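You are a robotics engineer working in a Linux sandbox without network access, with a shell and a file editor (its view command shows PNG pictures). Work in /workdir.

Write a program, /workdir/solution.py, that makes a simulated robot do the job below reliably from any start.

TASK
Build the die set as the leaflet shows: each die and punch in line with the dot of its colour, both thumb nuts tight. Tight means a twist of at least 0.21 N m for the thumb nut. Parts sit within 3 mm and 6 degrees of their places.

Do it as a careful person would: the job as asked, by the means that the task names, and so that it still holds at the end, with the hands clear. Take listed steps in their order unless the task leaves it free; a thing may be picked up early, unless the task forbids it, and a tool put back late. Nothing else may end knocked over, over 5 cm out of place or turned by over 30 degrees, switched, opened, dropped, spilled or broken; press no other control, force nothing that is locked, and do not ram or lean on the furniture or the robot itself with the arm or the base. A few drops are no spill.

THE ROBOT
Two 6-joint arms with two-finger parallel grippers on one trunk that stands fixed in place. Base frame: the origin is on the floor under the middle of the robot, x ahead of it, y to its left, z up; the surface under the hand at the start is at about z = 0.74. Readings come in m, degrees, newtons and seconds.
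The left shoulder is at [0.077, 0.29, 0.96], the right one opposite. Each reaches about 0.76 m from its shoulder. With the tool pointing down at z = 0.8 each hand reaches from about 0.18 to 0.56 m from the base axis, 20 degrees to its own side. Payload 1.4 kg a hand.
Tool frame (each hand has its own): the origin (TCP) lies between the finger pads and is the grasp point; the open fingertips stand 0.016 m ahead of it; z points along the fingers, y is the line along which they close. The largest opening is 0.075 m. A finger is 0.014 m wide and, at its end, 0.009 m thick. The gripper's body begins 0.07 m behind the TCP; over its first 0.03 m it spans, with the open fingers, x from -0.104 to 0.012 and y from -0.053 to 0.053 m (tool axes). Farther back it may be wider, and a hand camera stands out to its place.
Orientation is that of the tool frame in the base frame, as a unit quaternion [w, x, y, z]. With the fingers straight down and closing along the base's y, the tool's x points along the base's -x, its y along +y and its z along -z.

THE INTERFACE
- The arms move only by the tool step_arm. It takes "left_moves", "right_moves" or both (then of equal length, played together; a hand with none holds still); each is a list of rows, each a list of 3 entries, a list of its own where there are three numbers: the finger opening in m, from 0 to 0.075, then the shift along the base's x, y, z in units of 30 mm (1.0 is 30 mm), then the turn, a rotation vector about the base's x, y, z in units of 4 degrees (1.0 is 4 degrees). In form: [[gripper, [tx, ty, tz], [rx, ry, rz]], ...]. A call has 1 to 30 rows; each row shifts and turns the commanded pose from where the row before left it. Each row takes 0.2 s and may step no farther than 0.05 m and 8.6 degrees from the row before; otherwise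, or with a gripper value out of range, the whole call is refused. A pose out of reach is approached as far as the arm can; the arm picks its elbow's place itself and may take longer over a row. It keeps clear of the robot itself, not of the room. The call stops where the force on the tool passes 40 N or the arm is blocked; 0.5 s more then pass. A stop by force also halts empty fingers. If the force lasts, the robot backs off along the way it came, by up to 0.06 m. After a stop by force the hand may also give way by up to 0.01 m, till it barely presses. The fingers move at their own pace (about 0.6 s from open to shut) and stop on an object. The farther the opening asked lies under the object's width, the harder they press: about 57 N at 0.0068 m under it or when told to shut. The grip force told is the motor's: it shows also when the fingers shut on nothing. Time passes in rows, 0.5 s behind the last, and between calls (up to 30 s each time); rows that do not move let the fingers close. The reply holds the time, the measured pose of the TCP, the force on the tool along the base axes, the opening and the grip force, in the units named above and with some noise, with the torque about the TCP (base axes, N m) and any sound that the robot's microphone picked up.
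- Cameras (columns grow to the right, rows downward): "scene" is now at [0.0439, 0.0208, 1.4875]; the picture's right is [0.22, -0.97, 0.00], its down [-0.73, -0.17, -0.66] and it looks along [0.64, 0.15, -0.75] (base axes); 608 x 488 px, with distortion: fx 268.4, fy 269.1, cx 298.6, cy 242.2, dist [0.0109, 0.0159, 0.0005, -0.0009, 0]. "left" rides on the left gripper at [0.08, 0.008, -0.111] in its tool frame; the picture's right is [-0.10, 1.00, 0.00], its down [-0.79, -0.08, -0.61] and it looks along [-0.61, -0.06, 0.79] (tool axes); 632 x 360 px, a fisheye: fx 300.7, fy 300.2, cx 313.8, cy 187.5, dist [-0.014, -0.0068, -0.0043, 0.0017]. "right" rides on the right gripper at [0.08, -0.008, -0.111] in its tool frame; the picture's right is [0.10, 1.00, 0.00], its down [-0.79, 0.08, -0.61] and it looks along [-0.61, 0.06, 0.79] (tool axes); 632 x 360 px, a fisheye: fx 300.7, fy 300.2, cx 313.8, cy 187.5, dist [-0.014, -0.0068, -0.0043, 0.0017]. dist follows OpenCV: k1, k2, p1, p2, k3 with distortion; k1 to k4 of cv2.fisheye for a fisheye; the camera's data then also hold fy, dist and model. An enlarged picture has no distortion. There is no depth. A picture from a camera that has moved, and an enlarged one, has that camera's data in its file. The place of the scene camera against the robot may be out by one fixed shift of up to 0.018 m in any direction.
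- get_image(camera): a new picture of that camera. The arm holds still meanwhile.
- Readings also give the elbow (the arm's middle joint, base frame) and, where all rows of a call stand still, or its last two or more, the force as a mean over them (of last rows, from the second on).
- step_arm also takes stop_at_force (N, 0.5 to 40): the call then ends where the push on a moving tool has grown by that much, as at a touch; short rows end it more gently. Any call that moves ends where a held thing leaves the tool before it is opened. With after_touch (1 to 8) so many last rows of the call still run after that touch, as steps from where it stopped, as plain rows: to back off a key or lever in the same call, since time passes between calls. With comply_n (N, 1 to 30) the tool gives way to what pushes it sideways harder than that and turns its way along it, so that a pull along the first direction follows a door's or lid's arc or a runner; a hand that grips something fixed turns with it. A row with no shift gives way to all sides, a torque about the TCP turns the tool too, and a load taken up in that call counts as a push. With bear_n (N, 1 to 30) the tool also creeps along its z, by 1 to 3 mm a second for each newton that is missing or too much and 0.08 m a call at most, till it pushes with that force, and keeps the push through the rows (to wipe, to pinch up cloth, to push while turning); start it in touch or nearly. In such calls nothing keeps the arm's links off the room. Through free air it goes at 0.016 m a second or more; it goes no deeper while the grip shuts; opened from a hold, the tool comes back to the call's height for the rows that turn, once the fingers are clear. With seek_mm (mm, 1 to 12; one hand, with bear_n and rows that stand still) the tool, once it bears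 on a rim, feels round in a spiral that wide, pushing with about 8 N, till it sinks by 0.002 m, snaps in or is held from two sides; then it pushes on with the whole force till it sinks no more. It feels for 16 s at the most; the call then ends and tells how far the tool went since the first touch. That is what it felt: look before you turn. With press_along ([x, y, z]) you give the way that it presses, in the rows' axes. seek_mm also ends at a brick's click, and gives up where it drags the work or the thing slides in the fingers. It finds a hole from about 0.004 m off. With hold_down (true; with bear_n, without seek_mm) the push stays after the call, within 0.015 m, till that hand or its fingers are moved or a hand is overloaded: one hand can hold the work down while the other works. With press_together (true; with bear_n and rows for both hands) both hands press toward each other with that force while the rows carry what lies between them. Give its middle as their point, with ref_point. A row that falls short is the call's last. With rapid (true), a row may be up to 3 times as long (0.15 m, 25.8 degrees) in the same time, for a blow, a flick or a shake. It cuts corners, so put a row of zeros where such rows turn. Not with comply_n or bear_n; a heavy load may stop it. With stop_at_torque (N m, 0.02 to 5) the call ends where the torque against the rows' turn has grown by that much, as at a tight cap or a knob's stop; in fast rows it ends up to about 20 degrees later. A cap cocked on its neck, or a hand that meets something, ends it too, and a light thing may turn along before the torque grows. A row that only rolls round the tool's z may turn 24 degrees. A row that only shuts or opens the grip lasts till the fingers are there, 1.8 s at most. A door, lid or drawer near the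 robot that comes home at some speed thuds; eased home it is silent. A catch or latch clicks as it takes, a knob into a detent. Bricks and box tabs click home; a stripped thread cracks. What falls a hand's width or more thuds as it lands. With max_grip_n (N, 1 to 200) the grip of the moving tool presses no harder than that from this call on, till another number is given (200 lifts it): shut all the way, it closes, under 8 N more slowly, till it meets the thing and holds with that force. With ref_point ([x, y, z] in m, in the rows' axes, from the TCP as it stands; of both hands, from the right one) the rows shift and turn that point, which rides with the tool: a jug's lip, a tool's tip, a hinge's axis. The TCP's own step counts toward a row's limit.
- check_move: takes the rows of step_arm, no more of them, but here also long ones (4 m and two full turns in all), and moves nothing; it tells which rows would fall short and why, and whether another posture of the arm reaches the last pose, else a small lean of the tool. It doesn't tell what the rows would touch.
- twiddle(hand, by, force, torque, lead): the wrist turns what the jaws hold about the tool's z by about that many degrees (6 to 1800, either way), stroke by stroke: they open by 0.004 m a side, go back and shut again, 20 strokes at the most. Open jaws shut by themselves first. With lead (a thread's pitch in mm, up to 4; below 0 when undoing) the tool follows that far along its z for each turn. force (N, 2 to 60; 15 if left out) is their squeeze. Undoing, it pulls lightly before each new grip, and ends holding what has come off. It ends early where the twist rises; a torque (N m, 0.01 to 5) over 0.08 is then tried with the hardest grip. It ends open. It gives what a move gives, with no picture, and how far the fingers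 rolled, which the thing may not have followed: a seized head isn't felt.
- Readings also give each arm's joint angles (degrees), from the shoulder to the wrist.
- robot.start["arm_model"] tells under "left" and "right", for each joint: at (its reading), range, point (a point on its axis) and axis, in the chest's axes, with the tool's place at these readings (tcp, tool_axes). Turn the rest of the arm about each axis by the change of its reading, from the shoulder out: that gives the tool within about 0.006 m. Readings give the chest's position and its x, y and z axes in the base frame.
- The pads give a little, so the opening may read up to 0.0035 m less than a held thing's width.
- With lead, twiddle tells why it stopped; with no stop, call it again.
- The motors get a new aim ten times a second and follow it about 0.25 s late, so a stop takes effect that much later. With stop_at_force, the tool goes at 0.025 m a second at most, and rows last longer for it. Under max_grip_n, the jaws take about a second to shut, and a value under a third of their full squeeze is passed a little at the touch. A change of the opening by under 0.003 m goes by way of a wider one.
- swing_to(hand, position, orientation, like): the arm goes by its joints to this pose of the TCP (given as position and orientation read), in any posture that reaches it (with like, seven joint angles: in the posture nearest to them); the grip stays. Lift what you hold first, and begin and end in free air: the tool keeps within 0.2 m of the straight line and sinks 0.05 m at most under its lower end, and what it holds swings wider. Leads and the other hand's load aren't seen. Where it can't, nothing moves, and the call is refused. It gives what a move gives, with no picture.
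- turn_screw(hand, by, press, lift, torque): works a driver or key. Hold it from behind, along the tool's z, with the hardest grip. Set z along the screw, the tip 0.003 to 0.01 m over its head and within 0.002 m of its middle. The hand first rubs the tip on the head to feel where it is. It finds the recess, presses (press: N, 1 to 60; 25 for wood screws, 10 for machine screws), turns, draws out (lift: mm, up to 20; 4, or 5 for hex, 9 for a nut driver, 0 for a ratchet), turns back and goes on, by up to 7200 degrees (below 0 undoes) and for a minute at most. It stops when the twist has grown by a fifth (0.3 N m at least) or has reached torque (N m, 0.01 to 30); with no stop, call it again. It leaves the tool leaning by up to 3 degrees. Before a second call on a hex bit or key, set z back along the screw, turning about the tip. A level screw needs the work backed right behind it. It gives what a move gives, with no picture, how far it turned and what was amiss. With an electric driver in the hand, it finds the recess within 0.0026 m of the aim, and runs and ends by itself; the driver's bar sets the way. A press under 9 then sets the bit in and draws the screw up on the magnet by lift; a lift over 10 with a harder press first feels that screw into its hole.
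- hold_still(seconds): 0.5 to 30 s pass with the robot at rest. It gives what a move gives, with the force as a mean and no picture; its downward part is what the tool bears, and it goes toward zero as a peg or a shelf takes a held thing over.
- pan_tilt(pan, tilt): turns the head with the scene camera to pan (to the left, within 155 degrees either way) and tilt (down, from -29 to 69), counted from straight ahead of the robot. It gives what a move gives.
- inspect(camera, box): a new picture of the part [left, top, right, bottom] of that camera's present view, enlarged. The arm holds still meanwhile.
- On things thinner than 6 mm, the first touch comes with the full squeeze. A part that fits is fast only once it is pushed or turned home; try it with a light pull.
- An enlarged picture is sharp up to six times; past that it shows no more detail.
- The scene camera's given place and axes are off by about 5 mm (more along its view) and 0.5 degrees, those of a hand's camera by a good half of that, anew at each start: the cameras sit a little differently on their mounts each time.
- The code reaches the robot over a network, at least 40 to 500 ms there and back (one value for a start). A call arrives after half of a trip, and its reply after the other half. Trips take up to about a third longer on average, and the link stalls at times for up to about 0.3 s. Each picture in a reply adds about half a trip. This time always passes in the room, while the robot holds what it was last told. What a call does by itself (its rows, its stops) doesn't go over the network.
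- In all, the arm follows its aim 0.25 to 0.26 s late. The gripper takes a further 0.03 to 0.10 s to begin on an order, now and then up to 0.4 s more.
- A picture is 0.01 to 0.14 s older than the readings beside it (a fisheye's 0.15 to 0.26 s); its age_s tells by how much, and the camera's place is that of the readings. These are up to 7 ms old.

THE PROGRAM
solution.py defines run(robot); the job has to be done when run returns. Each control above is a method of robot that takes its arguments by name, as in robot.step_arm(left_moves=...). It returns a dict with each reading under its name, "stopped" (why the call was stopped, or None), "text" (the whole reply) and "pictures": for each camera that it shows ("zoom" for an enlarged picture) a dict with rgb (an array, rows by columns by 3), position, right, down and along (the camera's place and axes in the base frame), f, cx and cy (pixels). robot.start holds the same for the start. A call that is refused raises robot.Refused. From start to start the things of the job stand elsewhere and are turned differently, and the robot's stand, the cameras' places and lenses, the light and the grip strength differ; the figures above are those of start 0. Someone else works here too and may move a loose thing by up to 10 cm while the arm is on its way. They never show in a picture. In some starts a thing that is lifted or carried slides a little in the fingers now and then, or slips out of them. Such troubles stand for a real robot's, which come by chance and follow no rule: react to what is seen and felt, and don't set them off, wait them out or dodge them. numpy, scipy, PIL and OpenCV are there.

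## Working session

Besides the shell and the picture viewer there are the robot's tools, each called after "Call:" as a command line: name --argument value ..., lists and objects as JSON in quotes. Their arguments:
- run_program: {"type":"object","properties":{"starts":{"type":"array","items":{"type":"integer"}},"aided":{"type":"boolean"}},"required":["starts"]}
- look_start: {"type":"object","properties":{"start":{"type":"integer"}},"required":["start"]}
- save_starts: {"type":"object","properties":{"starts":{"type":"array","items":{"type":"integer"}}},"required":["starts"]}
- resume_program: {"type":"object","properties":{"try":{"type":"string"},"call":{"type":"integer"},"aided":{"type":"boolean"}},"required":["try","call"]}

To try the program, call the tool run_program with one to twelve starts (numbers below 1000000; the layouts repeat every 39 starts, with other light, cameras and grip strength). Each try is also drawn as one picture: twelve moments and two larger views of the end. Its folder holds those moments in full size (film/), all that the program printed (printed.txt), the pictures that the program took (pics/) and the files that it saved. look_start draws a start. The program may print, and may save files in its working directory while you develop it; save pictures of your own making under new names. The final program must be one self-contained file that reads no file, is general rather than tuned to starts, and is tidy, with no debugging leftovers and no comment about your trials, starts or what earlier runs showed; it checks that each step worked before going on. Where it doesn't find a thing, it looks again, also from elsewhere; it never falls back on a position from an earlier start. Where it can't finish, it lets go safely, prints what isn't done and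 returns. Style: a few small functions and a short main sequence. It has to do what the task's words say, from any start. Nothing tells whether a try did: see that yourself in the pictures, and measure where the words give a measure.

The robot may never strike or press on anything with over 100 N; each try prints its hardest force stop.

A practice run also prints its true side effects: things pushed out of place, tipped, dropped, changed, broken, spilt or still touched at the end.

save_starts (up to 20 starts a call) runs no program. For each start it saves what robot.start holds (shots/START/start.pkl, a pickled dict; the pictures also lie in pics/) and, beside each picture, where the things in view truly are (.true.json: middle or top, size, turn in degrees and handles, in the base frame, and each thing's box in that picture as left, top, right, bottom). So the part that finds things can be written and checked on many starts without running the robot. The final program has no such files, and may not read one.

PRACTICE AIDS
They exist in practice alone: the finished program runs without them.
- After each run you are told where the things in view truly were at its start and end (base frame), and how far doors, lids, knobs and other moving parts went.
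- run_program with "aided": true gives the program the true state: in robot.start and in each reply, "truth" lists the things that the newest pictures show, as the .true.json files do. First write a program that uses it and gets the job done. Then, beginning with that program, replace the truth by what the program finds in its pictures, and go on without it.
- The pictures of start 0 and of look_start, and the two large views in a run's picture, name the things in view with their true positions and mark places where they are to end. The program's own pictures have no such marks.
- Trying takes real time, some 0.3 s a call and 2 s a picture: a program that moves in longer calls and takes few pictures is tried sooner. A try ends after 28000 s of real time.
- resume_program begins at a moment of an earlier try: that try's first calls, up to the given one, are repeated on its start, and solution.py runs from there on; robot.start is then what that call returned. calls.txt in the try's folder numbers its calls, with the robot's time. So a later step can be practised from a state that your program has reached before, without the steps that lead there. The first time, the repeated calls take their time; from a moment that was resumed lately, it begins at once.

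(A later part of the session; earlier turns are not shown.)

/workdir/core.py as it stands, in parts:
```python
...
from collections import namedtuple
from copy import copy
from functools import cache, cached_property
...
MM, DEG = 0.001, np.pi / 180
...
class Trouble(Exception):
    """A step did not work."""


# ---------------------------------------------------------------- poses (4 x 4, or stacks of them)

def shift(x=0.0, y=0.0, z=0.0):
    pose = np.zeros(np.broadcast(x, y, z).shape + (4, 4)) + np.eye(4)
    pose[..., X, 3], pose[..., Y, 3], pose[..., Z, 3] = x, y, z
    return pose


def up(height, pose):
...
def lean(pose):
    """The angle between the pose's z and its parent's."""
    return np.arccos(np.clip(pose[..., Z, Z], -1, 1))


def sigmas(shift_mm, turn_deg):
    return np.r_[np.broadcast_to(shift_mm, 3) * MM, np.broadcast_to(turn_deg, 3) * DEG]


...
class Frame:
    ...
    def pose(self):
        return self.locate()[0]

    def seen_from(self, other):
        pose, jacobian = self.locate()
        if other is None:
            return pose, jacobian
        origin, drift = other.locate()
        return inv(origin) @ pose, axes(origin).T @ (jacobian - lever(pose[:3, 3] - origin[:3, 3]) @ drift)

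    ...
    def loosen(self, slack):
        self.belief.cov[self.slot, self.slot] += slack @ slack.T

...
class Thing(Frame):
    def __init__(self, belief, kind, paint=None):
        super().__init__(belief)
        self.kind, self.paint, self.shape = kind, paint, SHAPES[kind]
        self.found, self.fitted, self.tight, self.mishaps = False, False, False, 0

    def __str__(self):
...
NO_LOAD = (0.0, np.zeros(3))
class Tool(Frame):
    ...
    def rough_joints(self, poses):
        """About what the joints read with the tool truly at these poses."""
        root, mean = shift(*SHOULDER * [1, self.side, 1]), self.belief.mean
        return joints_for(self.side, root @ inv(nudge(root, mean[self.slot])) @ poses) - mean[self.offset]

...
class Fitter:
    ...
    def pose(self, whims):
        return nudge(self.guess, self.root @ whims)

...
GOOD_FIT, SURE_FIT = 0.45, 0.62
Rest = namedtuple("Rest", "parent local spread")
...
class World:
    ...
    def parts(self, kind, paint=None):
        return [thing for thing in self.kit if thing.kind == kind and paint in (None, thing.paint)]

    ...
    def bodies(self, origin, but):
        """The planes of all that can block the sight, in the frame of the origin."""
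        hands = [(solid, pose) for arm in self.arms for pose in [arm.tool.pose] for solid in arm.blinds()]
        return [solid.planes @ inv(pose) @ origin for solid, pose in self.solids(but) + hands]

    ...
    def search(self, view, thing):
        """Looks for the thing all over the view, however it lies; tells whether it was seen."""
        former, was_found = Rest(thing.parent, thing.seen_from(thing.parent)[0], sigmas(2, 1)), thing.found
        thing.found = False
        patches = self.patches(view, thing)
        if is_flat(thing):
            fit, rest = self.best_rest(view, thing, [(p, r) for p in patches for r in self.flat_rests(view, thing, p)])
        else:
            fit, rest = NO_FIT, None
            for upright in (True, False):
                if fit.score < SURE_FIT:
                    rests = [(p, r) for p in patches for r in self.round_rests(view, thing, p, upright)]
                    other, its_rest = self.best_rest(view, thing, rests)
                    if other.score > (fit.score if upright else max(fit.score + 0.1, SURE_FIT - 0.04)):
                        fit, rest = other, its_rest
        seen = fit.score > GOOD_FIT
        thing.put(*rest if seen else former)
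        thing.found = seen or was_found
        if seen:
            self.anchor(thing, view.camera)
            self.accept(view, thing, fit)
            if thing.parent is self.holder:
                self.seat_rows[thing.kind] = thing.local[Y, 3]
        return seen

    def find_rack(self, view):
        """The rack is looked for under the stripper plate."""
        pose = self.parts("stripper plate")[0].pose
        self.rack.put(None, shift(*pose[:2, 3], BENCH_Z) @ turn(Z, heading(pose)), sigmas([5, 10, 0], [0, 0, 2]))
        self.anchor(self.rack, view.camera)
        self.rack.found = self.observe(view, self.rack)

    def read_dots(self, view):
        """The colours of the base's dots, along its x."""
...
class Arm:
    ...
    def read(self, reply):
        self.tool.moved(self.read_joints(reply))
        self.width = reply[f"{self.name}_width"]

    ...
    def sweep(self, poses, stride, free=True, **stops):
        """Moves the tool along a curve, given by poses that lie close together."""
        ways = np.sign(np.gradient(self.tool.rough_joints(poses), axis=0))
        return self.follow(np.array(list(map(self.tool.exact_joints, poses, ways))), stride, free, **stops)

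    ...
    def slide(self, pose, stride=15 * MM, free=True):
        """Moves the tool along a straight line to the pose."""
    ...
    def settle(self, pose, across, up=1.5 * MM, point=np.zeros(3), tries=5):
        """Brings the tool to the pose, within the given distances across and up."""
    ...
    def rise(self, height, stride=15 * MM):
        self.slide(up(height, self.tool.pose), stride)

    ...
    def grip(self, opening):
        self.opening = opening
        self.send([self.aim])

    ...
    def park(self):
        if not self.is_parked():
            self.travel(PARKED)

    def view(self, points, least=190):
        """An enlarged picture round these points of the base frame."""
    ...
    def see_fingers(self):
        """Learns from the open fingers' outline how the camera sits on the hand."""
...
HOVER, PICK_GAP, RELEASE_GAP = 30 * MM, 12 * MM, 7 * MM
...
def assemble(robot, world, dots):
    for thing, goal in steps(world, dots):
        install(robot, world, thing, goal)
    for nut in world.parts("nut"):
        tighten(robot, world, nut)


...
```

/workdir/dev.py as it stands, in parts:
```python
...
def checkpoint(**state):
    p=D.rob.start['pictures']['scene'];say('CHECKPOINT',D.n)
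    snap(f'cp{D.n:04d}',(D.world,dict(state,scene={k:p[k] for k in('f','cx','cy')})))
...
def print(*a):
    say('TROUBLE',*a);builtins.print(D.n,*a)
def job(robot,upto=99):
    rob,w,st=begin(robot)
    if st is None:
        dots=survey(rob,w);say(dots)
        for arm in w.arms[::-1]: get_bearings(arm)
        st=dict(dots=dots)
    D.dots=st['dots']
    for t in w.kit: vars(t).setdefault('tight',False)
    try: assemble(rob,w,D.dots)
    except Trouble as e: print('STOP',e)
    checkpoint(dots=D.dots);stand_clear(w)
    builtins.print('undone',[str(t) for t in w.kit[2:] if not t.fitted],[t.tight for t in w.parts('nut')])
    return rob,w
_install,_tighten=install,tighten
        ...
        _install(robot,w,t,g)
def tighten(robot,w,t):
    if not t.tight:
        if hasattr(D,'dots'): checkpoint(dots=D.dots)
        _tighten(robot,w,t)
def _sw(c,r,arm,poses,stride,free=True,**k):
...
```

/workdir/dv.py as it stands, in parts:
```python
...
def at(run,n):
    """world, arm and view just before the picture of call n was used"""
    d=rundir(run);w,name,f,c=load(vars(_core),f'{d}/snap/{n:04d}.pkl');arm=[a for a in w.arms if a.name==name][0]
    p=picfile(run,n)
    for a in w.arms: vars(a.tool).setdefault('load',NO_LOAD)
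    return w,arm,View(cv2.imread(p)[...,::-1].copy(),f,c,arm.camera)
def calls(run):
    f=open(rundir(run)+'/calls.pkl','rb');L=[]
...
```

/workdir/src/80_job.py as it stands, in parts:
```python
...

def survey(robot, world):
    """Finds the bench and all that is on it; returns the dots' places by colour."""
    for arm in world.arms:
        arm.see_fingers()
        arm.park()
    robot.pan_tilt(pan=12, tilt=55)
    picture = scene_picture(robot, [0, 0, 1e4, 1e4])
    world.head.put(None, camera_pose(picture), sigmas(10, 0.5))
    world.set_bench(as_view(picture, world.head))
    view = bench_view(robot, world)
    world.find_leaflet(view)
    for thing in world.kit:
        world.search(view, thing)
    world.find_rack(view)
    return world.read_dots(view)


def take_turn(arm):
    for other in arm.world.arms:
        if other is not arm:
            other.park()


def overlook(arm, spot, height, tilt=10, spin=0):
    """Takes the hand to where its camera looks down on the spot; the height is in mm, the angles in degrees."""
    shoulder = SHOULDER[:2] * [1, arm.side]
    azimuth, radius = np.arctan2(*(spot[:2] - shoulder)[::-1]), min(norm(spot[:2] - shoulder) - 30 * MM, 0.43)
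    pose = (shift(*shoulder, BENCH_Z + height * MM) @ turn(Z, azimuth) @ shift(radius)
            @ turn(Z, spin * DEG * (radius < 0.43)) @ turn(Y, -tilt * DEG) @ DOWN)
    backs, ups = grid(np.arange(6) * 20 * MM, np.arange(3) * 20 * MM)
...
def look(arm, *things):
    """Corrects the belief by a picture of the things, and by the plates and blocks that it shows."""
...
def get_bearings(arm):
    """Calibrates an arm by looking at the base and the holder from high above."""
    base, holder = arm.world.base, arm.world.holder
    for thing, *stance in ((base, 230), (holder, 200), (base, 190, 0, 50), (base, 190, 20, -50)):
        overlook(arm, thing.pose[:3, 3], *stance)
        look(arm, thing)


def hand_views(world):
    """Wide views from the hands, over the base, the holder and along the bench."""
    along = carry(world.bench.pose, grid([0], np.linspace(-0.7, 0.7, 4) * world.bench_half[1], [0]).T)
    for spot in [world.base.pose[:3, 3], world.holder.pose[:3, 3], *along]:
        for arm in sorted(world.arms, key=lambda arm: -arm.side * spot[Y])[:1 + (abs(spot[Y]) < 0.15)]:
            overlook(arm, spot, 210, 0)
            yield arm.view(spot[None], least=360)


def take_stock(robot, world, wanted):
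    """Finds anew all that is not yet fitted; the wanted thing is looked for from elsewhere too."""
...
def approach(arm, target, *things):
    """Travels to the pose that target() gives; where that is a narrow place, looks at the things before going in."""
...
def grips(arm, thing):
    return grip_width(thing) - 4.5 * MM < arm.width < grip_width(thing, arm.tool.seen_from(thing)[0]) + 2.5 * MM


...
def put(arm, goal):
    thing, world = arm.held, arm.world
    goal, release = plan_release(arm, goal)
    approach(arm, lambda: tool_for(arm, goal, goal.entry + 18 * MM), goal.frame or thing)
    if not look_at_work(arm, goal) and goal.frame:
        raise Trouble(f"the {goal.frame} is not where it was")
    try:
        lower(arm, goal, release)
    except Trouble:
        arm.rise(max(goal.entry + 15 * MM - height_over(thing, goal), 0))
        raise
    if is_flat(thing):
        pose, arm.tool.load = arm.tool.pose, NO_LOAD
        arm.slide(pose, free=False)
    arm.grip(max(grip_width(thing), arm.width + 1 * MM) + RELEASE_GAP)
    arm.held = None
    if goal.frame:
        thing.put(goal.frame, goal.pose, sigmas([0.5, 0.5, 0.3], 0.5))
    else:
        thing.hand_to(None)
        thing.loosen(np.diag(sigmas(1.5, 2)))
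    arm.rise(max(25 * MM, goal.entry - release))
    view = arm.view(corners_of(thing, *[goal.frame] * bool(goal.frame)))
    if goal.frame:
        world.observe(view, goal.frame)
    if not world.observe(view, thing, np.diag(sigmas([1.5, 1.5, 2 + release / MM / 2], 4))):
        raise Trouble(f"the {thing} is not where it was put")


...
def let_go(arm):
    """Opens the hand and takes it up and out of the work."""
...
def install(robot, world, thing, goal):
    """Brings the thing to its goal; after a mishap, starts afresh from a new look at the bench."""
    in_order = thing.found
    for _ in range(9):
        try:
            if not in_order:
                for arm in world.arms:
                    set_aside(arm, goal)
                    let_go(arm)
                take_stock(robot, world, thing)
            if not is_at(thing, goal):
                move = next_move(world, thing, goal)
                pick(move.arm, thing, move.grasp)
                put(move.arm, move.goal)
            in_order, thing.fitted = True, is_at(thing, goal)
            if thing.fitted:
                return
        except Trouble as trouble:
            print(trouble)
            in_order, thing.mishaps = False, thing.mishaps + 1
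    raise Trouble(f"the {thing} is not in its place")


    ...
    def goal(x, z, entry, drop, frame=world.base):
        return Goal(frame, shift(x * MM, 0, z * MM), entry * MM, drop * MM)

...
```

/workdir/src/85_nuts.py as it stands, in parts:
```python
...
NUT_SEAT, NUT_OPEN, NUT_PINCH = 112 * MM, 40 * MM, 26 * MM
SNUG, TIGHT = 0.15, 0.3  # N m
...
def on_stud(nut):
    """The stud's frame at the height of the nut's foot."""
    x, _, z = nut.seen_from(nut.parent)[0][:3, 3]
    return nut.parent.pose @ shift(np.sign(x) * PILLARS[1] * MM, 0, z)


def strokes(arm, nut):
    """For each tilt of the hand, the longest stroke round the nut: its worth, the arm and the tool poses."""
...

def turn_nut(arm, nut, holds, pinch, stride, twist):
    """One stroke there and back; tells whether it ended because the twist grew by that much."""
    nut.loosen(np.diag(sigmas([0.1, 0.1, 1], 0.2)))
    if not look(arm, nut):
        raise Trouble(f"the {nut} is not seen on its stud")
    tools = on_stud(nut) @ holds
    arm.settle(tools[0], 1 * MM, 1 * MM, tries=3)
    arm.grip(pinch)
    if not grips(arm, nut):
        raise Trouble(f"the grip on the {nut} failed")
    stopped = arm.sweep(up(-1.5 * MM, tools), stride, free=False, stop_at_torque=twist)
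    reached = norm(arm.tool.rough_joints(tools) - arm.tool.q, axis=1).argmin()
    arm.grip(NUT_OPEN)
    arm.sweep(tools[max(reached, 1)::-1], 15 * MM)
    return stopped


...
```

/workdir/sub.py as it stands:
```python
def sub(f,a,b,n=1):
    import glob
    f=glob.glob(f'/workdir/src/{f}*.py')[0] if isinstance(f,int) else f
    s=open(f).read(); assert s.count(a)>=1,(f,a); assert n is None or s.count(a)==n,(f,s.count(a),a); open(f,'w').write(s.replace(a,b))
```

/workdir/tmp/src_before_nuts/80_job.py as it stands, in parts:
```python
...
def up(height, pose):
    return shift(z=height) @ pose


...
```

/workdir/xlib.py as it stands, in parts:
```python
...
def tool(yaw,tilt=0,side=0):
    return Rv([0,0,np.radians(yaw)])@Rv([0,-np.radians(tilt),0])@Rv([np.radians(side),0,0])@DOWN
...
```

```bash
cd /workdir && cat > tmp/e.py <<'E'
from sub import sub
sub(30,'''        self.found, self.fitted, self.tight, self.mishaps = False, False, False, 0
''','''        self.found, self.fitted, self.tight, self.mishaps, self.home = False, False, False, 0, None
''')
sub(50,'''        seen = fit.score > GOOD_FIT
        thing.put(*rest if seen else former)''','''        if thing.home:
            thing.put(*thing.home)
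            at_home = self.fit(view, thing, self.bodies(view.camera.pose, thing))
            if at_home.score > max(fit.score - 0.05, SURE_FIT - 0.04):
                fit, rest = at_home, thing.home
        seen = fit.score > GOOD_FIT
        thing.put(*rest if seen else former)''')
sub(80,'''    in_order = thing.found
''','''    in_order, thing.home = thing.found, Rest(goal.frame, goal.pose, sigmas([0.5, 0.5, 1], 0.5))
''')
sub(80,'''def survey(robot, world):
    """Finds the bench and all that is on it; returns the dots' places by colour."""
    for arm in world.arms:
        arm.see_fingers()
        arm.park()
    robot.pan_tilt(pan=12, tilt=55)
    picture''','''def scan_bench(robot, world):
    """Finds the bench and all that is on it; returns the dots' places by colour."""
    picture''')
sub(80,'''    world.find_rack(view)
    return world.read_dots(view)
''','''    world.find_rack(view)
    if not (world.base.found and world.holder.found):
        raise Trouble("the base or the holder is not in sight")
    return world.read_dots(view)


def survey(robot, world):
    for arm in world.arms:
        arm.see_fingers()
        arm.park()
    for pan, tilt in ((12, 55), (24, 50), (0, 60), (12, 45)):
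        robot.pan_tilt(pan=pan, tilt=tilt)
        with survived():
            return scan_bench(robot, world)
    raise Trouble("the kit is not found")
''')
sub(80,'''        overlook(arm, thing.pose[:3, 3], *stance)
        look(arm, thing)
''','''        with survived():
            overlook(arm, thing.pose[:3, 3], *stance)
            look(arm, thing)
''')
sub(80,'''            overlook(arm, spot, 210, 0)
            yield''','''            with survived():
                overlook(arm, spot, 210, 0)
            yield''')
sub(10,'''    """A step did not work."""
''','''    """A step did not work."""


@contextmanager
def survived():
    """Reports a trouble and goes on behind the block."""
    try:
        yield
    except Trouble as trouble:
        print(trouble)
''')
sub(10,'from copy import copy','from contextlib import contextmanager\nfrom copy import copy')
sub(80,'''        thing.loosen(np.diag(sigmas(1.5, 2)))
''','''        topple = abs(np.sin(2 * lean(goal.pose)))
        thing.loosen(np.diag(sigmas(1.5 + 6 * topple, 2 + 20 * topple)))
''')
old=open('src/85_nuts.py').read();a=old.index('def turn_nut(')
open('src/85_nuts.py','w').write(old[:a]+'''def nut_gap(arm, nut):
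    """Sees how high the nut is over its seat."""
    nut.loosen(np.diag(sigmas([0.1, 0.1, 1], 0.2)))
    if not look(arm, nut):
        raise Trouble(f"the {nut} is not seen on its stud")
    return nut.seen_from(nut.parent)[0][Z, 3] - NUT_SEAT


def turn_nut(arm, nut, holds, pinch, stride, twist):
    """One stroke there and back; tells whether it ended because the twist grew by that much."""
    tools = on_stud(nut) @ holds
    arm.settle(tools[0], 1 * MM, 1 * MM, tries=3)
    arm.grip(pinch)
    if not grips(arm, nut):
        raise Trouble(f"the grip on the {nut} failed")
    stopped = arm.sweep(up(-1.5 * MM, tools), stride, free=False, stop_at_torque=twist)
    reached = norm(arm.tool.rough_joints(tools) - arm.tool.q, axis=1).argmin()
    arm.grip(NUT_OPEN)
    arm.sweep(tools[max(reached, 1)::-1], 15 * MM)
    return stopped


def reach_nut(world, nut):
    """Brings the hand that has the best stroke round the nut; returns the arm and that stroke."""
    options = [stroke for arm in world.arms for stroke in strokes(arm, nut)]
    if not options:
        raise Trouble(f"there is no room to turn the {nut}")
    _, arm, holds = max(options, key=lambda stroke: stroke[0])
    take_turn(arm)
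    arm.opening = NUT_OPEN
    approach(arm, lambda: up(HOVER, on_stud(nut) @ holds[0]), nut)
    nut_gap(arm, nut)
    for height in (HOVER, 12 * MM):
        arm.settle(up(height, on_stud(nut) @ holds[0]), 2 * MM, 3 * MM)
    arm.slide(on_stud(nut) @ holds[0])
    return arm, holds


def screw_down(world, nut, to_the_end):
    """Runs the nut down with a light pinch, to just over its seat or till it resists a slow turn with the hardest grip."""
    arm, holds = reach_nut(world, nut)
    for _ in range(1000 // len(holds)):
        if nut_gap(arm, nut) < 1.5 * MM and not to_the_end:
            break
        if turn_nut(arm, nut, holds, NUT_PINCH, 15 * MM, SNUG) and nut_gap(arm, nut) < 3 * MM:
            if not to_the_end or turn_nut(arm, nut, holds[:10], 0.0, 3 * MM, TIGHT):
                break
    else:
        raise Trouble(f"the {nut} does not go down")
    arm.rise(HOVER)
    nut.tight = to_the_end


def tighten(robot, world, nut, to_the_end=True):
    for _ in range(4):
        with survived():
            return screw_down(world, nut, to_the_end)
        for arm in world.arms:
            let_go(arm)
        take_stock(robot, world, nut)
    raise Trouble(f"the {nut} is not tight")
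''')
sub(90,'''    for nut in world.parts("nut"):
        tighten(robot, world, nut)
''','''    first, second = world.parts("nut")
    tighten(robot, world, first, to_the_end=False)  # one nut alone would rock the top plate over the punches' heads
    tighten(robot, world, second)
    tighten(robot, world, first)
''')
sub('dev.py','''def tighten(robot,w,t):
    if not t.tight:
        if hasattr(D,'dots'): checkpoint(dots=D.dots)
        _tighten(robot,w,t)''','''def tighten(robot,w,t,to_the_end=True):
    if not t.tight and (to_the_end or t.seen_from(t.parent)[0][Z,3]>114*MM):
        if hasattr(D,'dots'): checkpoint(dots=D.dots)
        _tighten(robot,w,t,to_the_end)''')
sub('dev.py',"vars(t).setdefault('tight',False)","vars(t).setdefault('tight',False);vars(t).setdefault('home',None)")
sub('dv.py',"    for a in w.arms: vars(a.tool).setdefault('load',NO_LOAD)\n","    for a in w.arms: vars(a.tool).setdefault('load',NO_LOAD)\n    for t in w.kit: vars(t).setdefault('home',None)\n")
E
python tmp/e.py; python build.py; grep -n "def take_stock" -A16 src/80_job.py
```

```text
102:def take_stock(robot, world, wanted):
103-    """Finds anew all that is not yet fitted; the wanted thing is looked for from elsewhere too."""
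104-    def find(view, thing):
105-        return (thing.found and world.observe(view, thing, np.diag(sigmas([4, 4, 0], [0, 0, 3])))
106-                or world.search(view, thing))
107-
108-    view = bench_view(robot, world)
109-    seen = [thing for thing in world.kit if not thing.fitted and find(view, thing)]
110-    doubted = wanted not in seen or wanted.mishaps % 3 == 2
111-    if doubted and not any(find(view, wanted) for view in hand_views(world)) and wanted not in seen:
112-        wanted.found = False
113-        raise Trouble(f"the {wanted} is nowhere to be seen")
114-
115-
116-# ---------------------------------------------------------------- picking and placing
117-
118-PINCH = np.array([0, 0, 12]) * MM
```

```bash
cd /workdir && wc -l src/*
```

```text
  172 src/10_geometry.py
  161 src/20_shapes.py
  147 src/30_belief.py
  244 src/40_vision.py
  243 src/50_world.py
  322 src/60_arm.py
  236 src/70_plan.py
  341 src/80_job.py
   88 src/85_nuts.py
   37 src/90_main.py
 1991 total
```

```bash
cd /workdir && cat src/85_nuts.py src/90_main.py
```

```text
# ---------------------------------------------------------------- tightening the nuts

NUT_SEAT, NUT_OPEN, NUT_PINCH = 112 * MM, 40 * MM, 26 * MM
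SNUG, TIGHT = 0.15, 0.3  # N m
CLOCKWISE = turn(Z, np.arange(360, -361, -5) * DEG)


def on_stud(nut):
    """The stud's frame at the height of the nut's foot."""
    x, _, z = nut.seen_from(nut.parent)[0][:3, 3]
    return nut.parent.pose @ shift(np.sign(x) * PILLARS[1] * MM, 0, z)


def strokes(arm, nut):
    """For each tilt of the hand, the longest stroke round the nut: its worth, the arm and the tool poses."""
    solids, seat = arm.world.solids(nut), up(NUT_SEAT - nut.seen_from(nut.parent)[0][Z, 3], on_stud(nut))
    for tilt in np.array([0, -10, 10, 20, 30]) * DEG:
        holds = CLOCKWISE @ up(TIP_HEIGHT["nut"] * MM, tilted(tilt))
        clear = pose_costs(arm, seat @ holds, HOVER, NUT_OPEN, solids, 4 * MM) < 9
        stretches = np.split(np.arange(len(holds)), np.flatnonzero(np.diff(clear)) + 1)
        stroke = max(stretches, key=lambda stretch: clear[stretch].sum())[2:-2]
        if len(stroke) > 9 and clear[stroke].all():
            yield len(stroke) - abs(tilt) / DEG / 2, arm, holds[stroke]


def nut_gap(arm, nut):
    """Sees how high the nut is over its seat."""
    nut.loosen(np.diag(sigmas([0.1, 0.1, 1], 0.2)))
    if not look(arm, nut):
        raise Trouble(f"the {nut} is not seen on its stud")
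    return nut.seen_from(nut.parent)[0][Z, 3] - NUT_SEAT


def turn_nut(arm, nut, holds, pinch, stride, twist):
    """One stroke there and back; tells whether it ended because the twist grew by that much."""
    tools = on_stud(nut) @ holds
    arm.settle(tools[0], 1 * MM, 1 * MM, tries=3)
    arm.grip(pinch)
    if not grips(arm, nut):
        raise Trouble(f"the grip on the {nut} failed")
    stopped = arm.sweep(up(-1.5 * MM, tools), stride, free=False, stop_at_torque=twist)
    reached = norm(arm.tool.rough_joints(tools) - arm.tool.q, axis=1).argmin()
    arm.grip(NUT_OPEN)
    arm.sweep(tools[max(reached, 1)::-1], 15 * MM)
    return stopped


def reach_nut(world, nut):
    """Brings the hand that has the best stroke round the nut; returns the arm and that stroke."""
    options = [stroke for arm in world.arms for stroke in strokes(arm, nut)]
    if not options:
        raise Trouble(f"there is no room to turn the {nut}")
    _, arm, holds = max(options, key=lambda stroke: stroke[0])
    take_turn(arm)
    arm.opening = NUT_OPEN
    approach(arm, lambda: up(HOVER, on_stud(nut) @ holds[0]), nut)
    nut_gap(arm, nut)
    for height in (HOVER, 12 * MM):
        arm.settle(up(height, on_stud(nut) @ holds[0]), 2 * MM, 3 * MM)
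    arm.slide(on_stud(nut) @ holds[0])
    return arm, holds


def screw_down(world, nut, to_the_end):
    """Runs the nut down with a light pinch, to just over its seat or till it resists a slow turn with the hardest grip."""
    arm, holds = reach_nut(world, nut)
    for _ in range(1000 // len(holds)):
        if nut_gap(arm, nut) < 1.5 * MM and not to_the_end:
            break
        if turn_nut(arm, nut, holds, NUT_PINCH, 15 * MM, SNUG) and nut_gap(arm, nut) < 3 * MM:
            if not to_the_end or turn_nut(arm, nut, holds[:10], 0.0, 3 * MM, TIGHT):
                break
    else:
        raise Trouble(f"the {nut} does not go down")
    arm.rise(HOVER)
    nut.tight = to_the_end


def tighten(robot, world, nut, to_the_end=True):
    for _ in range(4):
        with survived():
            return screw_down(world, nut, to_the_end)
        for arm in world.arms:
            let_go(arm)
        take_stock(robot, world, nut)
    raise Trouble(f"the {nut} is not tight")


# ---------------------------------------------------------------- the job

def assemble(robot, world, dots):
    for thing, goal in steps(world, dots):
        install(robot, world, thing, goal)
    first, second = world.parts("nut")
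    tighten(robot, world, first, to_the_end=False)  # one nut alone would rock the top plate over the punches' heads
    tighten(robot, world, second)
    tighten(robot, world, first)


def stand_clear(world):
    """Sets down what a hand still holds, and takes both hands away from the work."""
    for arm in world.arms:
        for action in (set_aside, let_go, Arm.park):
            try:
                action(arm)
            except (Trouble, arm.robot.Refused) as trouble:
                print(trouble)


def run(robot):
    world = World()
    world.arms = [Arm(robot, world, name) for name in SIDES]
    try:
        dots = survey(robot, world)
        for arm in world.arms[::-1]:
            get_bearings(arm)
        assemble(robot, world, dots)
    except (Trouble, robot.Refused) as trouble:
        print(f"Stopped: {trouble}.")
    stand_clear(world)
    undone = ([f"fitting the {thing}" for thing in world.kit[2:] if not thing.fitted]
              + [f"tightening the {nut}" for nut in world.parts("nut") if not nut.tight])
    print("Not done: " + ", ".join(undone) + "." if undone else "The die set is built, and both nuts are tight.")
```

```bash
cd /workdir && cat src/80_job.py
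```

```text
# ---------------------------------------------------------------- looking

def corners_of(*things):
    return np.vstack([carry(thing.pose, thing.shape.corners) for thing in things])


def scene_picture(robot, area):
    size = np.array(robot.start["pictures"]["scene"]["rgb"].shape[1::-1]) - 1
    area = np.clip(area, 0, np.tile(size, 2)).round().astype(int).tolist()
    return robot.inspect(camera="scene", box=area)["pictures"]["zoom"]


def bench_view(robot, world):
    """A sharp view of the whole bench, taken with both arms out of the way."""
    for arm in world.arms:
        arm.park()
    lens, (depth, length), pictures = robot.start["pictures"]["scene"], world.bench_half / MM, []
    for start in np.arange(-2, 2) * length / 2:
        part = box((-depth, depth), (start - 15, start + length / 2 + 15), (0, 50)).corners
        rays = carry(inv(world.head.pose) @ world.bench.pose, part)
        pixels = [lens["cx"], lens["cy"]] + lens["f"] * rays[:, :2] / rays[:, 2:]
        pictures.append(scene_picture(robot, np.r_[pixels.min(0), pixels.max(0)]))
    return mosaic(pictures, world.head)


def scan_bench(robot, world):
    """Finds the bench and all that is on it; returns the dots' places by colour."""
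    picture = scene_picture(robot, [0, 0, 1e4, 1e4])
    world.head.put(None, camera_pose(picture), sigmas(10, 0.5))
    world.set_bench(as_view(picture, world.head))
    view = bench_view(robot, world)
    world.find_leaflet(view)
    for thing in world.kit:
        world.search(view, thing)
    world.find_rack(view)
    if not (world.base.found and world.holder.found):
        raise Trouble("the base or the holder is not in sight")
    return world.read_dots(view)


def survey(robot, world):
    for arm in world.arms:
        arm.see_fingers()
        arm.park()
    for pan, tilt in ((12, 55), (24, 50), (0, 60), (12, 45)):
        robot.pan_tilt(pan=pan, tilt=tilt)
        with survived():
            return scan_bench(robot, world)
    raise Trouble("the kit is not found")


def take_turn(arm):
    for other in arm.world.arms:
        if other is not arm:
            other.park()


def overlook(arm, spot, height, tilt=10, spin=0):
    """Takes the hand to where its camera looks down on the spot; the height is in mm, the angles in degrees."""
    shoulder = SHOULDER[:2] * [1, arm.side]
    azimuth, radius = np.arctan2(*(spot[:2] - shoulder)[::-1]), min(norm(spot[:2] - shoulder) - 30 * MM, 0.43)
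    pose = (shift(*shoulder, BENCH_Z + height * MM) @ turn(Z, azimuth) @ shift(radius)
            @ turn(Z, spin * DEG * (radius < 0.43)) @ turn(Y, -tilt * DEG) @ DOWN)
    backs, ups = grid(np.arange(6) * 20 * MM, np.arange(3) * 20 * MM)
    poses = shift(-backs, 0, ups) @ pose
    room = arm.room(arm.tool.rough_joints(poses), arm.world.solids(None))
    take_turn(arm)
    arm.travel(arm.joints_to(poses[(strain(arm, poses, 0) + (backs + ups - 10 * room) / (20 * MM)).argmin()]))


def look(arm, *things):
    """Corrects the belief by a picture of the things, and by the plates and blocks that it shows."""
    world, view = arm.world, arm.view(corners_of(*things))
    seen = [world.observe(view, thing) for thing in things]
    for other in world.things():
        if other not in things and is_flat(other):
            world.observe(view, other)
    return all(seen)


def get_bearings(arm):
    """Calibrates an arm by looking at the base and the holder from high above."""
    base, holder = arm.world.base, arm.world.holder
    for thing, *stance in ((base, 230), (holder, 200), (base, 190, 0, 50), (base, 190, 20, -50)):
        with survived():
            overlook(arm, thing.pose[:3, 3], *stance)
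            look(arm, thing)


def hand_views(world):
    """Wide views from the hands, over the base, the holder and along the bench."""
    along = carry(world.bench.pose, grid([0], np.linspace(-0.7, 0.7, 4) * world.bench_half[1], [0]).T)
    for spot in [world.base.pose[:3, 3], world.holder.pose[:3, 3], *along]:
        for arm in sorted(world.arms, key=lambda arm: -arm.side * spot[Y])[:1 + (abs(spot[Y]) < 0.15)]:
            with survived():
                overlook(arm, spot, 210, 0)
            yield arm.view(spot[None], least=360)


def take_stock(robot, world, wanted):
    """Finds anew all that is not yet fitted; the wanted thing is looked for from elsewhere too."""
    def find(view, thing):
        return (thing.found and world.observe(view, thing, np.diag(sigmas([4, 4, 0], [0, 0, 3])))
                or world.search(view, thing))

    view = bench_view(robot, world)
    seen = [thing for thing in world.kit if not thing.fitted and find(view, thing)]
    doubted = wanted not in seen or wanted.mishaps % 3 == 2
    if doubted and not any(find(view, wanted) for view in hand_views(world)) and wanted not in seen:
        wanted.found = False
        raise Trouble(f"the {wanted} is nowhere to be seen")


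# ---------------------------------------------------------------- picking and placing

PINCH = np.array([0, 0, 12]) * MM
STEEL = 73e3  # N per cubic metre
ASIDES = np.array([(0, 0), (0, 0), (1.5, 0), (-1.5, 0), (0, 1.5), (0, -1.5)]) * MM


def approach(arm, target, *things):
    """Travels to the pose that target() gives; where that is a narrow place, looks at the things before going in."""
    rungs = arm.way_out(arm.joints_to(target()), arm.world.solids(arm.held))
    if len(rungs) > 4:
        arm.travel(rungs[-1])
        look(arm, *things)
    arm.travel(arm.joints_to(target()))


def grips(arm, thing):
    return grip_width(thing) - 4.5 * MM < arm.width < grip_width(thing, arm.tool.seen_from(thing)[0]) + 2.5 * MM


def pick(arm, thing, grasp):
    lift = lift_for(arm.world, thing, thing.pose)
    take_turn(arm)
    arm.opening = grip_width(thing, grasp) + PICK_GAP
    approach(arm, lambda: up(lift, thing.pose @ grasp), thing)
    for height, within in ((14 * MM, 3 * MM), (0, 2 * MM)):
        if not look(arm, thing):
            raise Trouble(f"the {thing} is not where it was")
        arm.settle(up((arm.tool.pose - thing.pose @ grasp)[Z, 3], thing.pose @ grasp), within, 5 * MM)
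        arm.slide(up(height, thing.pose @ grasp))
    look(arm, thing)
    arm.settle(thing.pose @ grasp, 1 * MM, 1 * MM, tries=3)
    arm.grip(0.0)
    if not grips(arm, thing):
        raise Trouble(f"the grip on the {thing} failed")
    take_hold(arm, thing)
    arm.rise(lift)
    check_hold(arm)


def take_hold(arm, thing):
    """Lets the thing ride on the hand, centred between the pads."""
    thing.hand_to(arm.tool)
    roll, skew = abs(thing.local[Y, Z]) / DEG, abs(thing.local[Y, X]) / DEG * is_flat(thing)
    thing.loosen(thing.slack(sigmas([0.5, 2.5, 0.5], [2.5 + roll + skew / 4, 2, 2.5 + skew / 4]), PINCH))
    middle = [(x, 0, z) for x in ((-0.05, 0.05) if is_flat(thing) else (0,)) for z in (0, thing.shape.height)]
    if skew < 10:
        thing.pin(arm.tool, middle, Y, 0.0, 0.3 * MM + thing.shape.height * max(roll - 3, 0) * DEG / 3)
    arm.held = thing
    if is_flat(thing):
        arm.tool.load = STEEL * thing.shape.solids[0].hull.volume, thing.seen_from(arm.tool)[0][:3, 3]


def check_hold(arm, view=None):
    thing = arm.held
    view = view or arm.view(corners_of(thing), 130)
    sinking = np.r_[arm.tool.pose[Z, :3] * [2.5, 0, 2.5] * MM, 0, 0, 0]
    slack = np.c_[thing.slack(sigmas([0.7, 0.2, 0.7], [0.5, 8, 0.5]), PINCH), sinking]
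    if not any(arm.world.observe(view, thing, slack * wider) for wider in (1, 3)):
        raise Trouble(f"the {thing} is not seen in the hand")


def plan_release(arm, goal):
    """The variant of the goal pose that suits the true hold best, and the height to let go at."""
    thing = arm.held
    hold, variants = arm.tool.seen_from(thing)[0], symmetries(thing, 2)
    for drop in (goal.drop, goal.drop + 3 * MM):
        (costs,), (heights,) = release_costs(arm, thing, hold[None], goal._replace(drop=drop), arm.world.solids(thing),
                                             variants, 0.3 * MM)
        if costs.min() < np.inf:
            return goal._replace(pose=goal.pose @ variants[costs.argmin()]), heights[costs.argmin()]
    raise Trouble(f"the {thing} cannot be put down as it is held")


def tool_for(arm, goal, height):
    return up(height, placed(goal)) @ arm.tool.seen_from(arm.held)[0]


def height_over(thing, goal):
    """How far the thing, or a plate's higher end, is above the goal."""
    feet = np.outer(PILLARS, [MM * is_flat(thing), 0, 0])
    return (carry(thing.pose, feet) - carry(placed(goal), feet))[:, Z].max()


def look_at_work(arm, goal):
    """Sees how the thing is held and where it is to go. Over the bare bench, the hold need not be seen."""
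    thing, world = arm.held, arm.world
    view = arm.view(corners_of(thing, *[goal.frame] * bool(goal.frame)))
    if goal.frame:
        check_hold(arm, view)
    else:
        world.observe(view, thing)
    return [other for other in world.things() if other is not thing and is_flat(other) and world.observe(view, other)]


def line_up(arm, goal, height):
    foot = arm.held.seen_from(arm.tool)[0][:3, 3]
    arm.settle(tool_for(arm, goal, height), 1 * MM, 1.5 * MM, foot, tries=3)
    look_at_work(arm, goal)
    arm.settle(tool_for(arm, goal, height), 0.7 * MM, 2 * MM, foot)


def work_down(arm, goal, release):
    """Lowers the held thing by stages, stirring it where it catches; returns the height at which it ends."""
    height, step, stuck = height_over(arm.held, goal), 10 * MM, 0
    while height > release + 1.5 * MM and stuck < 3:
        stage = max(release - 0.5 * MM, height - step)
        arm.slide(tool_for(arm, goal, stage), 5 * MM, free=False)
        if stuck:
            arm.stir((0.5 + 1.5 * stuck) * MM)
        look_at_work(arm, goal)
        height = height_over(arm.held, goal)
        stuck = stuck + 1 if height > stage + 2 * MM else 0
        step = 6 * MM if stuck else 18 * MM
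    return height


def lower(arm, goal, release):
    """Brings the held thing down to where it is let go; if it will not go, backs off and tries a little aside."""
    height = goal.entry
    for aside in ASIDES:
        aim = goal._replace(pose=shift(*aside) @ goal.pose)
        line_up(arm, aim, height + 4 * MM)
        height = work_down(arm, aim, release)
        if height < release + 3 * MM:
            return
    raise Trouble(f"the {arm.held} does not go in")


def put(arm, goal):
    thing, world = arm.held, arm.world
    goal, release = plan_release(arm, goal)
    approach(arm, lambda: tool_for(arm, goal, goal.entry + 18 * MM), goal.frame or thing)
    if not look_at_work(arm, goal) and goal.frame:
        raise Trouble(f"the {goal.frame} is not where it was")
    try:
        lower(arm, goal, release)
    except Trouble:
        arm.rise(max(goal.entry + 15 * MM - height_over(thing, goal), 0))
        raise
    if is_flat(thing):
        pose, arm.tool.load = arm.tool.pose, NO_LOAD
        arm.slide(pose, free=False)
    arm.grip(max(grip_width(thing), arm.width + 1 * MM) + RELEASE_GAP)
    arm.held = None
    if goal.frame:
        thing.put(goal.frame, goal.pose, sigmas([0.5, 0.5, 0.3], 0.5))
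    else:
        thing.hand_to(None)
        topple = abs(np.sin(2 * lean(goal.pose)))
        thing.loosen(np.diag(sigmas(1.5 + 6 * topple, 2 + 20 * topple)))
    arm.rise(max(25 * MM, goal.entry - release))
    view = arm.view(corners_of(thing, *[goal.frame] * bool(goal.frame)))
    if goal.frame:
        world.observe(view, goal.frame)
    if not world.observe(view, thing, np.diag(sigmas([1.5, 1.5, 2 + release / MM / 2], 4))):
        raise Trouble(f"the {thing} is not where it was put")


def is_at(thing, goal):
    pose = inv(placed(goal)) @ thing.pose
    return thing.found and norm(pose[:3, 3]) < 2.5 * MM and lean(pose) < 5 * DEG


def let_go(arm):
    """Opens the hand and takes it up and out of the work."""
    if arm.held:
        arm.held.hand_to(None)
        arm.held.found, arm.held, arm.tool.load = False, None, NO_LOAD
    if arm.opening < arm.width + 1 * MM:
        arm.grip(min(arm.width + RELEASE_GAP, FULL_OPENING))
    arm.retreat()


def set_aside(arm, goal=None):
    """Puts down what the hand still grips, where it is easy to get from there to the goal."""
    if arm.held:
        arm.grip(0.0)
        if grips(arm, arm.held):
            arm.retreat()
            put(arm, next_move(arm.world, arm.held, goal, direct=False).goal)


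def install(robot, world, thing, goal):
    """Brings the thing to its goal; after a mishap, starts afresh from a new look at the bench."""
    in_order, thing.home = thing.found, Rest(goal.frame, goal.pose, sigmas([0.5, 0.5, 1], 0.5))
    for _ in range(9):
        try:
            if not in_order:
                for arm in world.arms:
                    set_aside(arm, goal)
                    let_go(arm)
                take_stock(robot, world, thing)
            if not is_at(thing, goal):
                move = next_move(world, thing, goal)
                pick(move.arm, thing, move.grasp)
                put(move.arm, move.goal)
            in_order, thing.fitted = True, is_at(thing, goal)
            if thing.fitted:
                return
        except Trouble as trouble:
            print(trouble)
            in_order, thing.mishaps = False, thing.mishaps + 1
    raise Trouble(f"the {thing} is not in its place")


def steps(world, dots):
    """The leaflet's steps: each thing with its goal."""
    def goal(x, z, entry, drop, frame=world.base):
        return Goal(frame, shift(x * MM, 0, z * MM), entry * MM, drop * MM)

    punch_plate = world.parts("punch plate")[0]
    for colour, x in sorted(dots.items(), key=lambda dot: abs(dot[1])):
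        yield world.parts("die", colour)[0], goal(x, 12, 12, 3)
    for spacer, x in zip(world.parts("spacer"), PILLARS):
        yield spacer, goal(x, 24, 104, 45)
    yield world.parts("stripper plate")[0], goal(0, 40, 88, 30)
    for spring, x in zip(world.parts("spring"), PILLARS):
        yield spring, goal(x, 48, 80, 20)
    yield punch_plate, goal(0, 80, 48, 6)
    way = np.sign(punch_plate.seen_from(world.base)[0][X, X])
    for colour, x in dots.items():
        yield world.parts("punch", colour)[0], goal(way * x, -41, 51, 27, punch_plate)
    yield world.parts("top plate")[0], goal(0, 100, 28, 3)
    for nut, x in zip(world.parts("nut"), PILLARS):
        yield nut, goal(x, 119.5, 8.5, 3)
```

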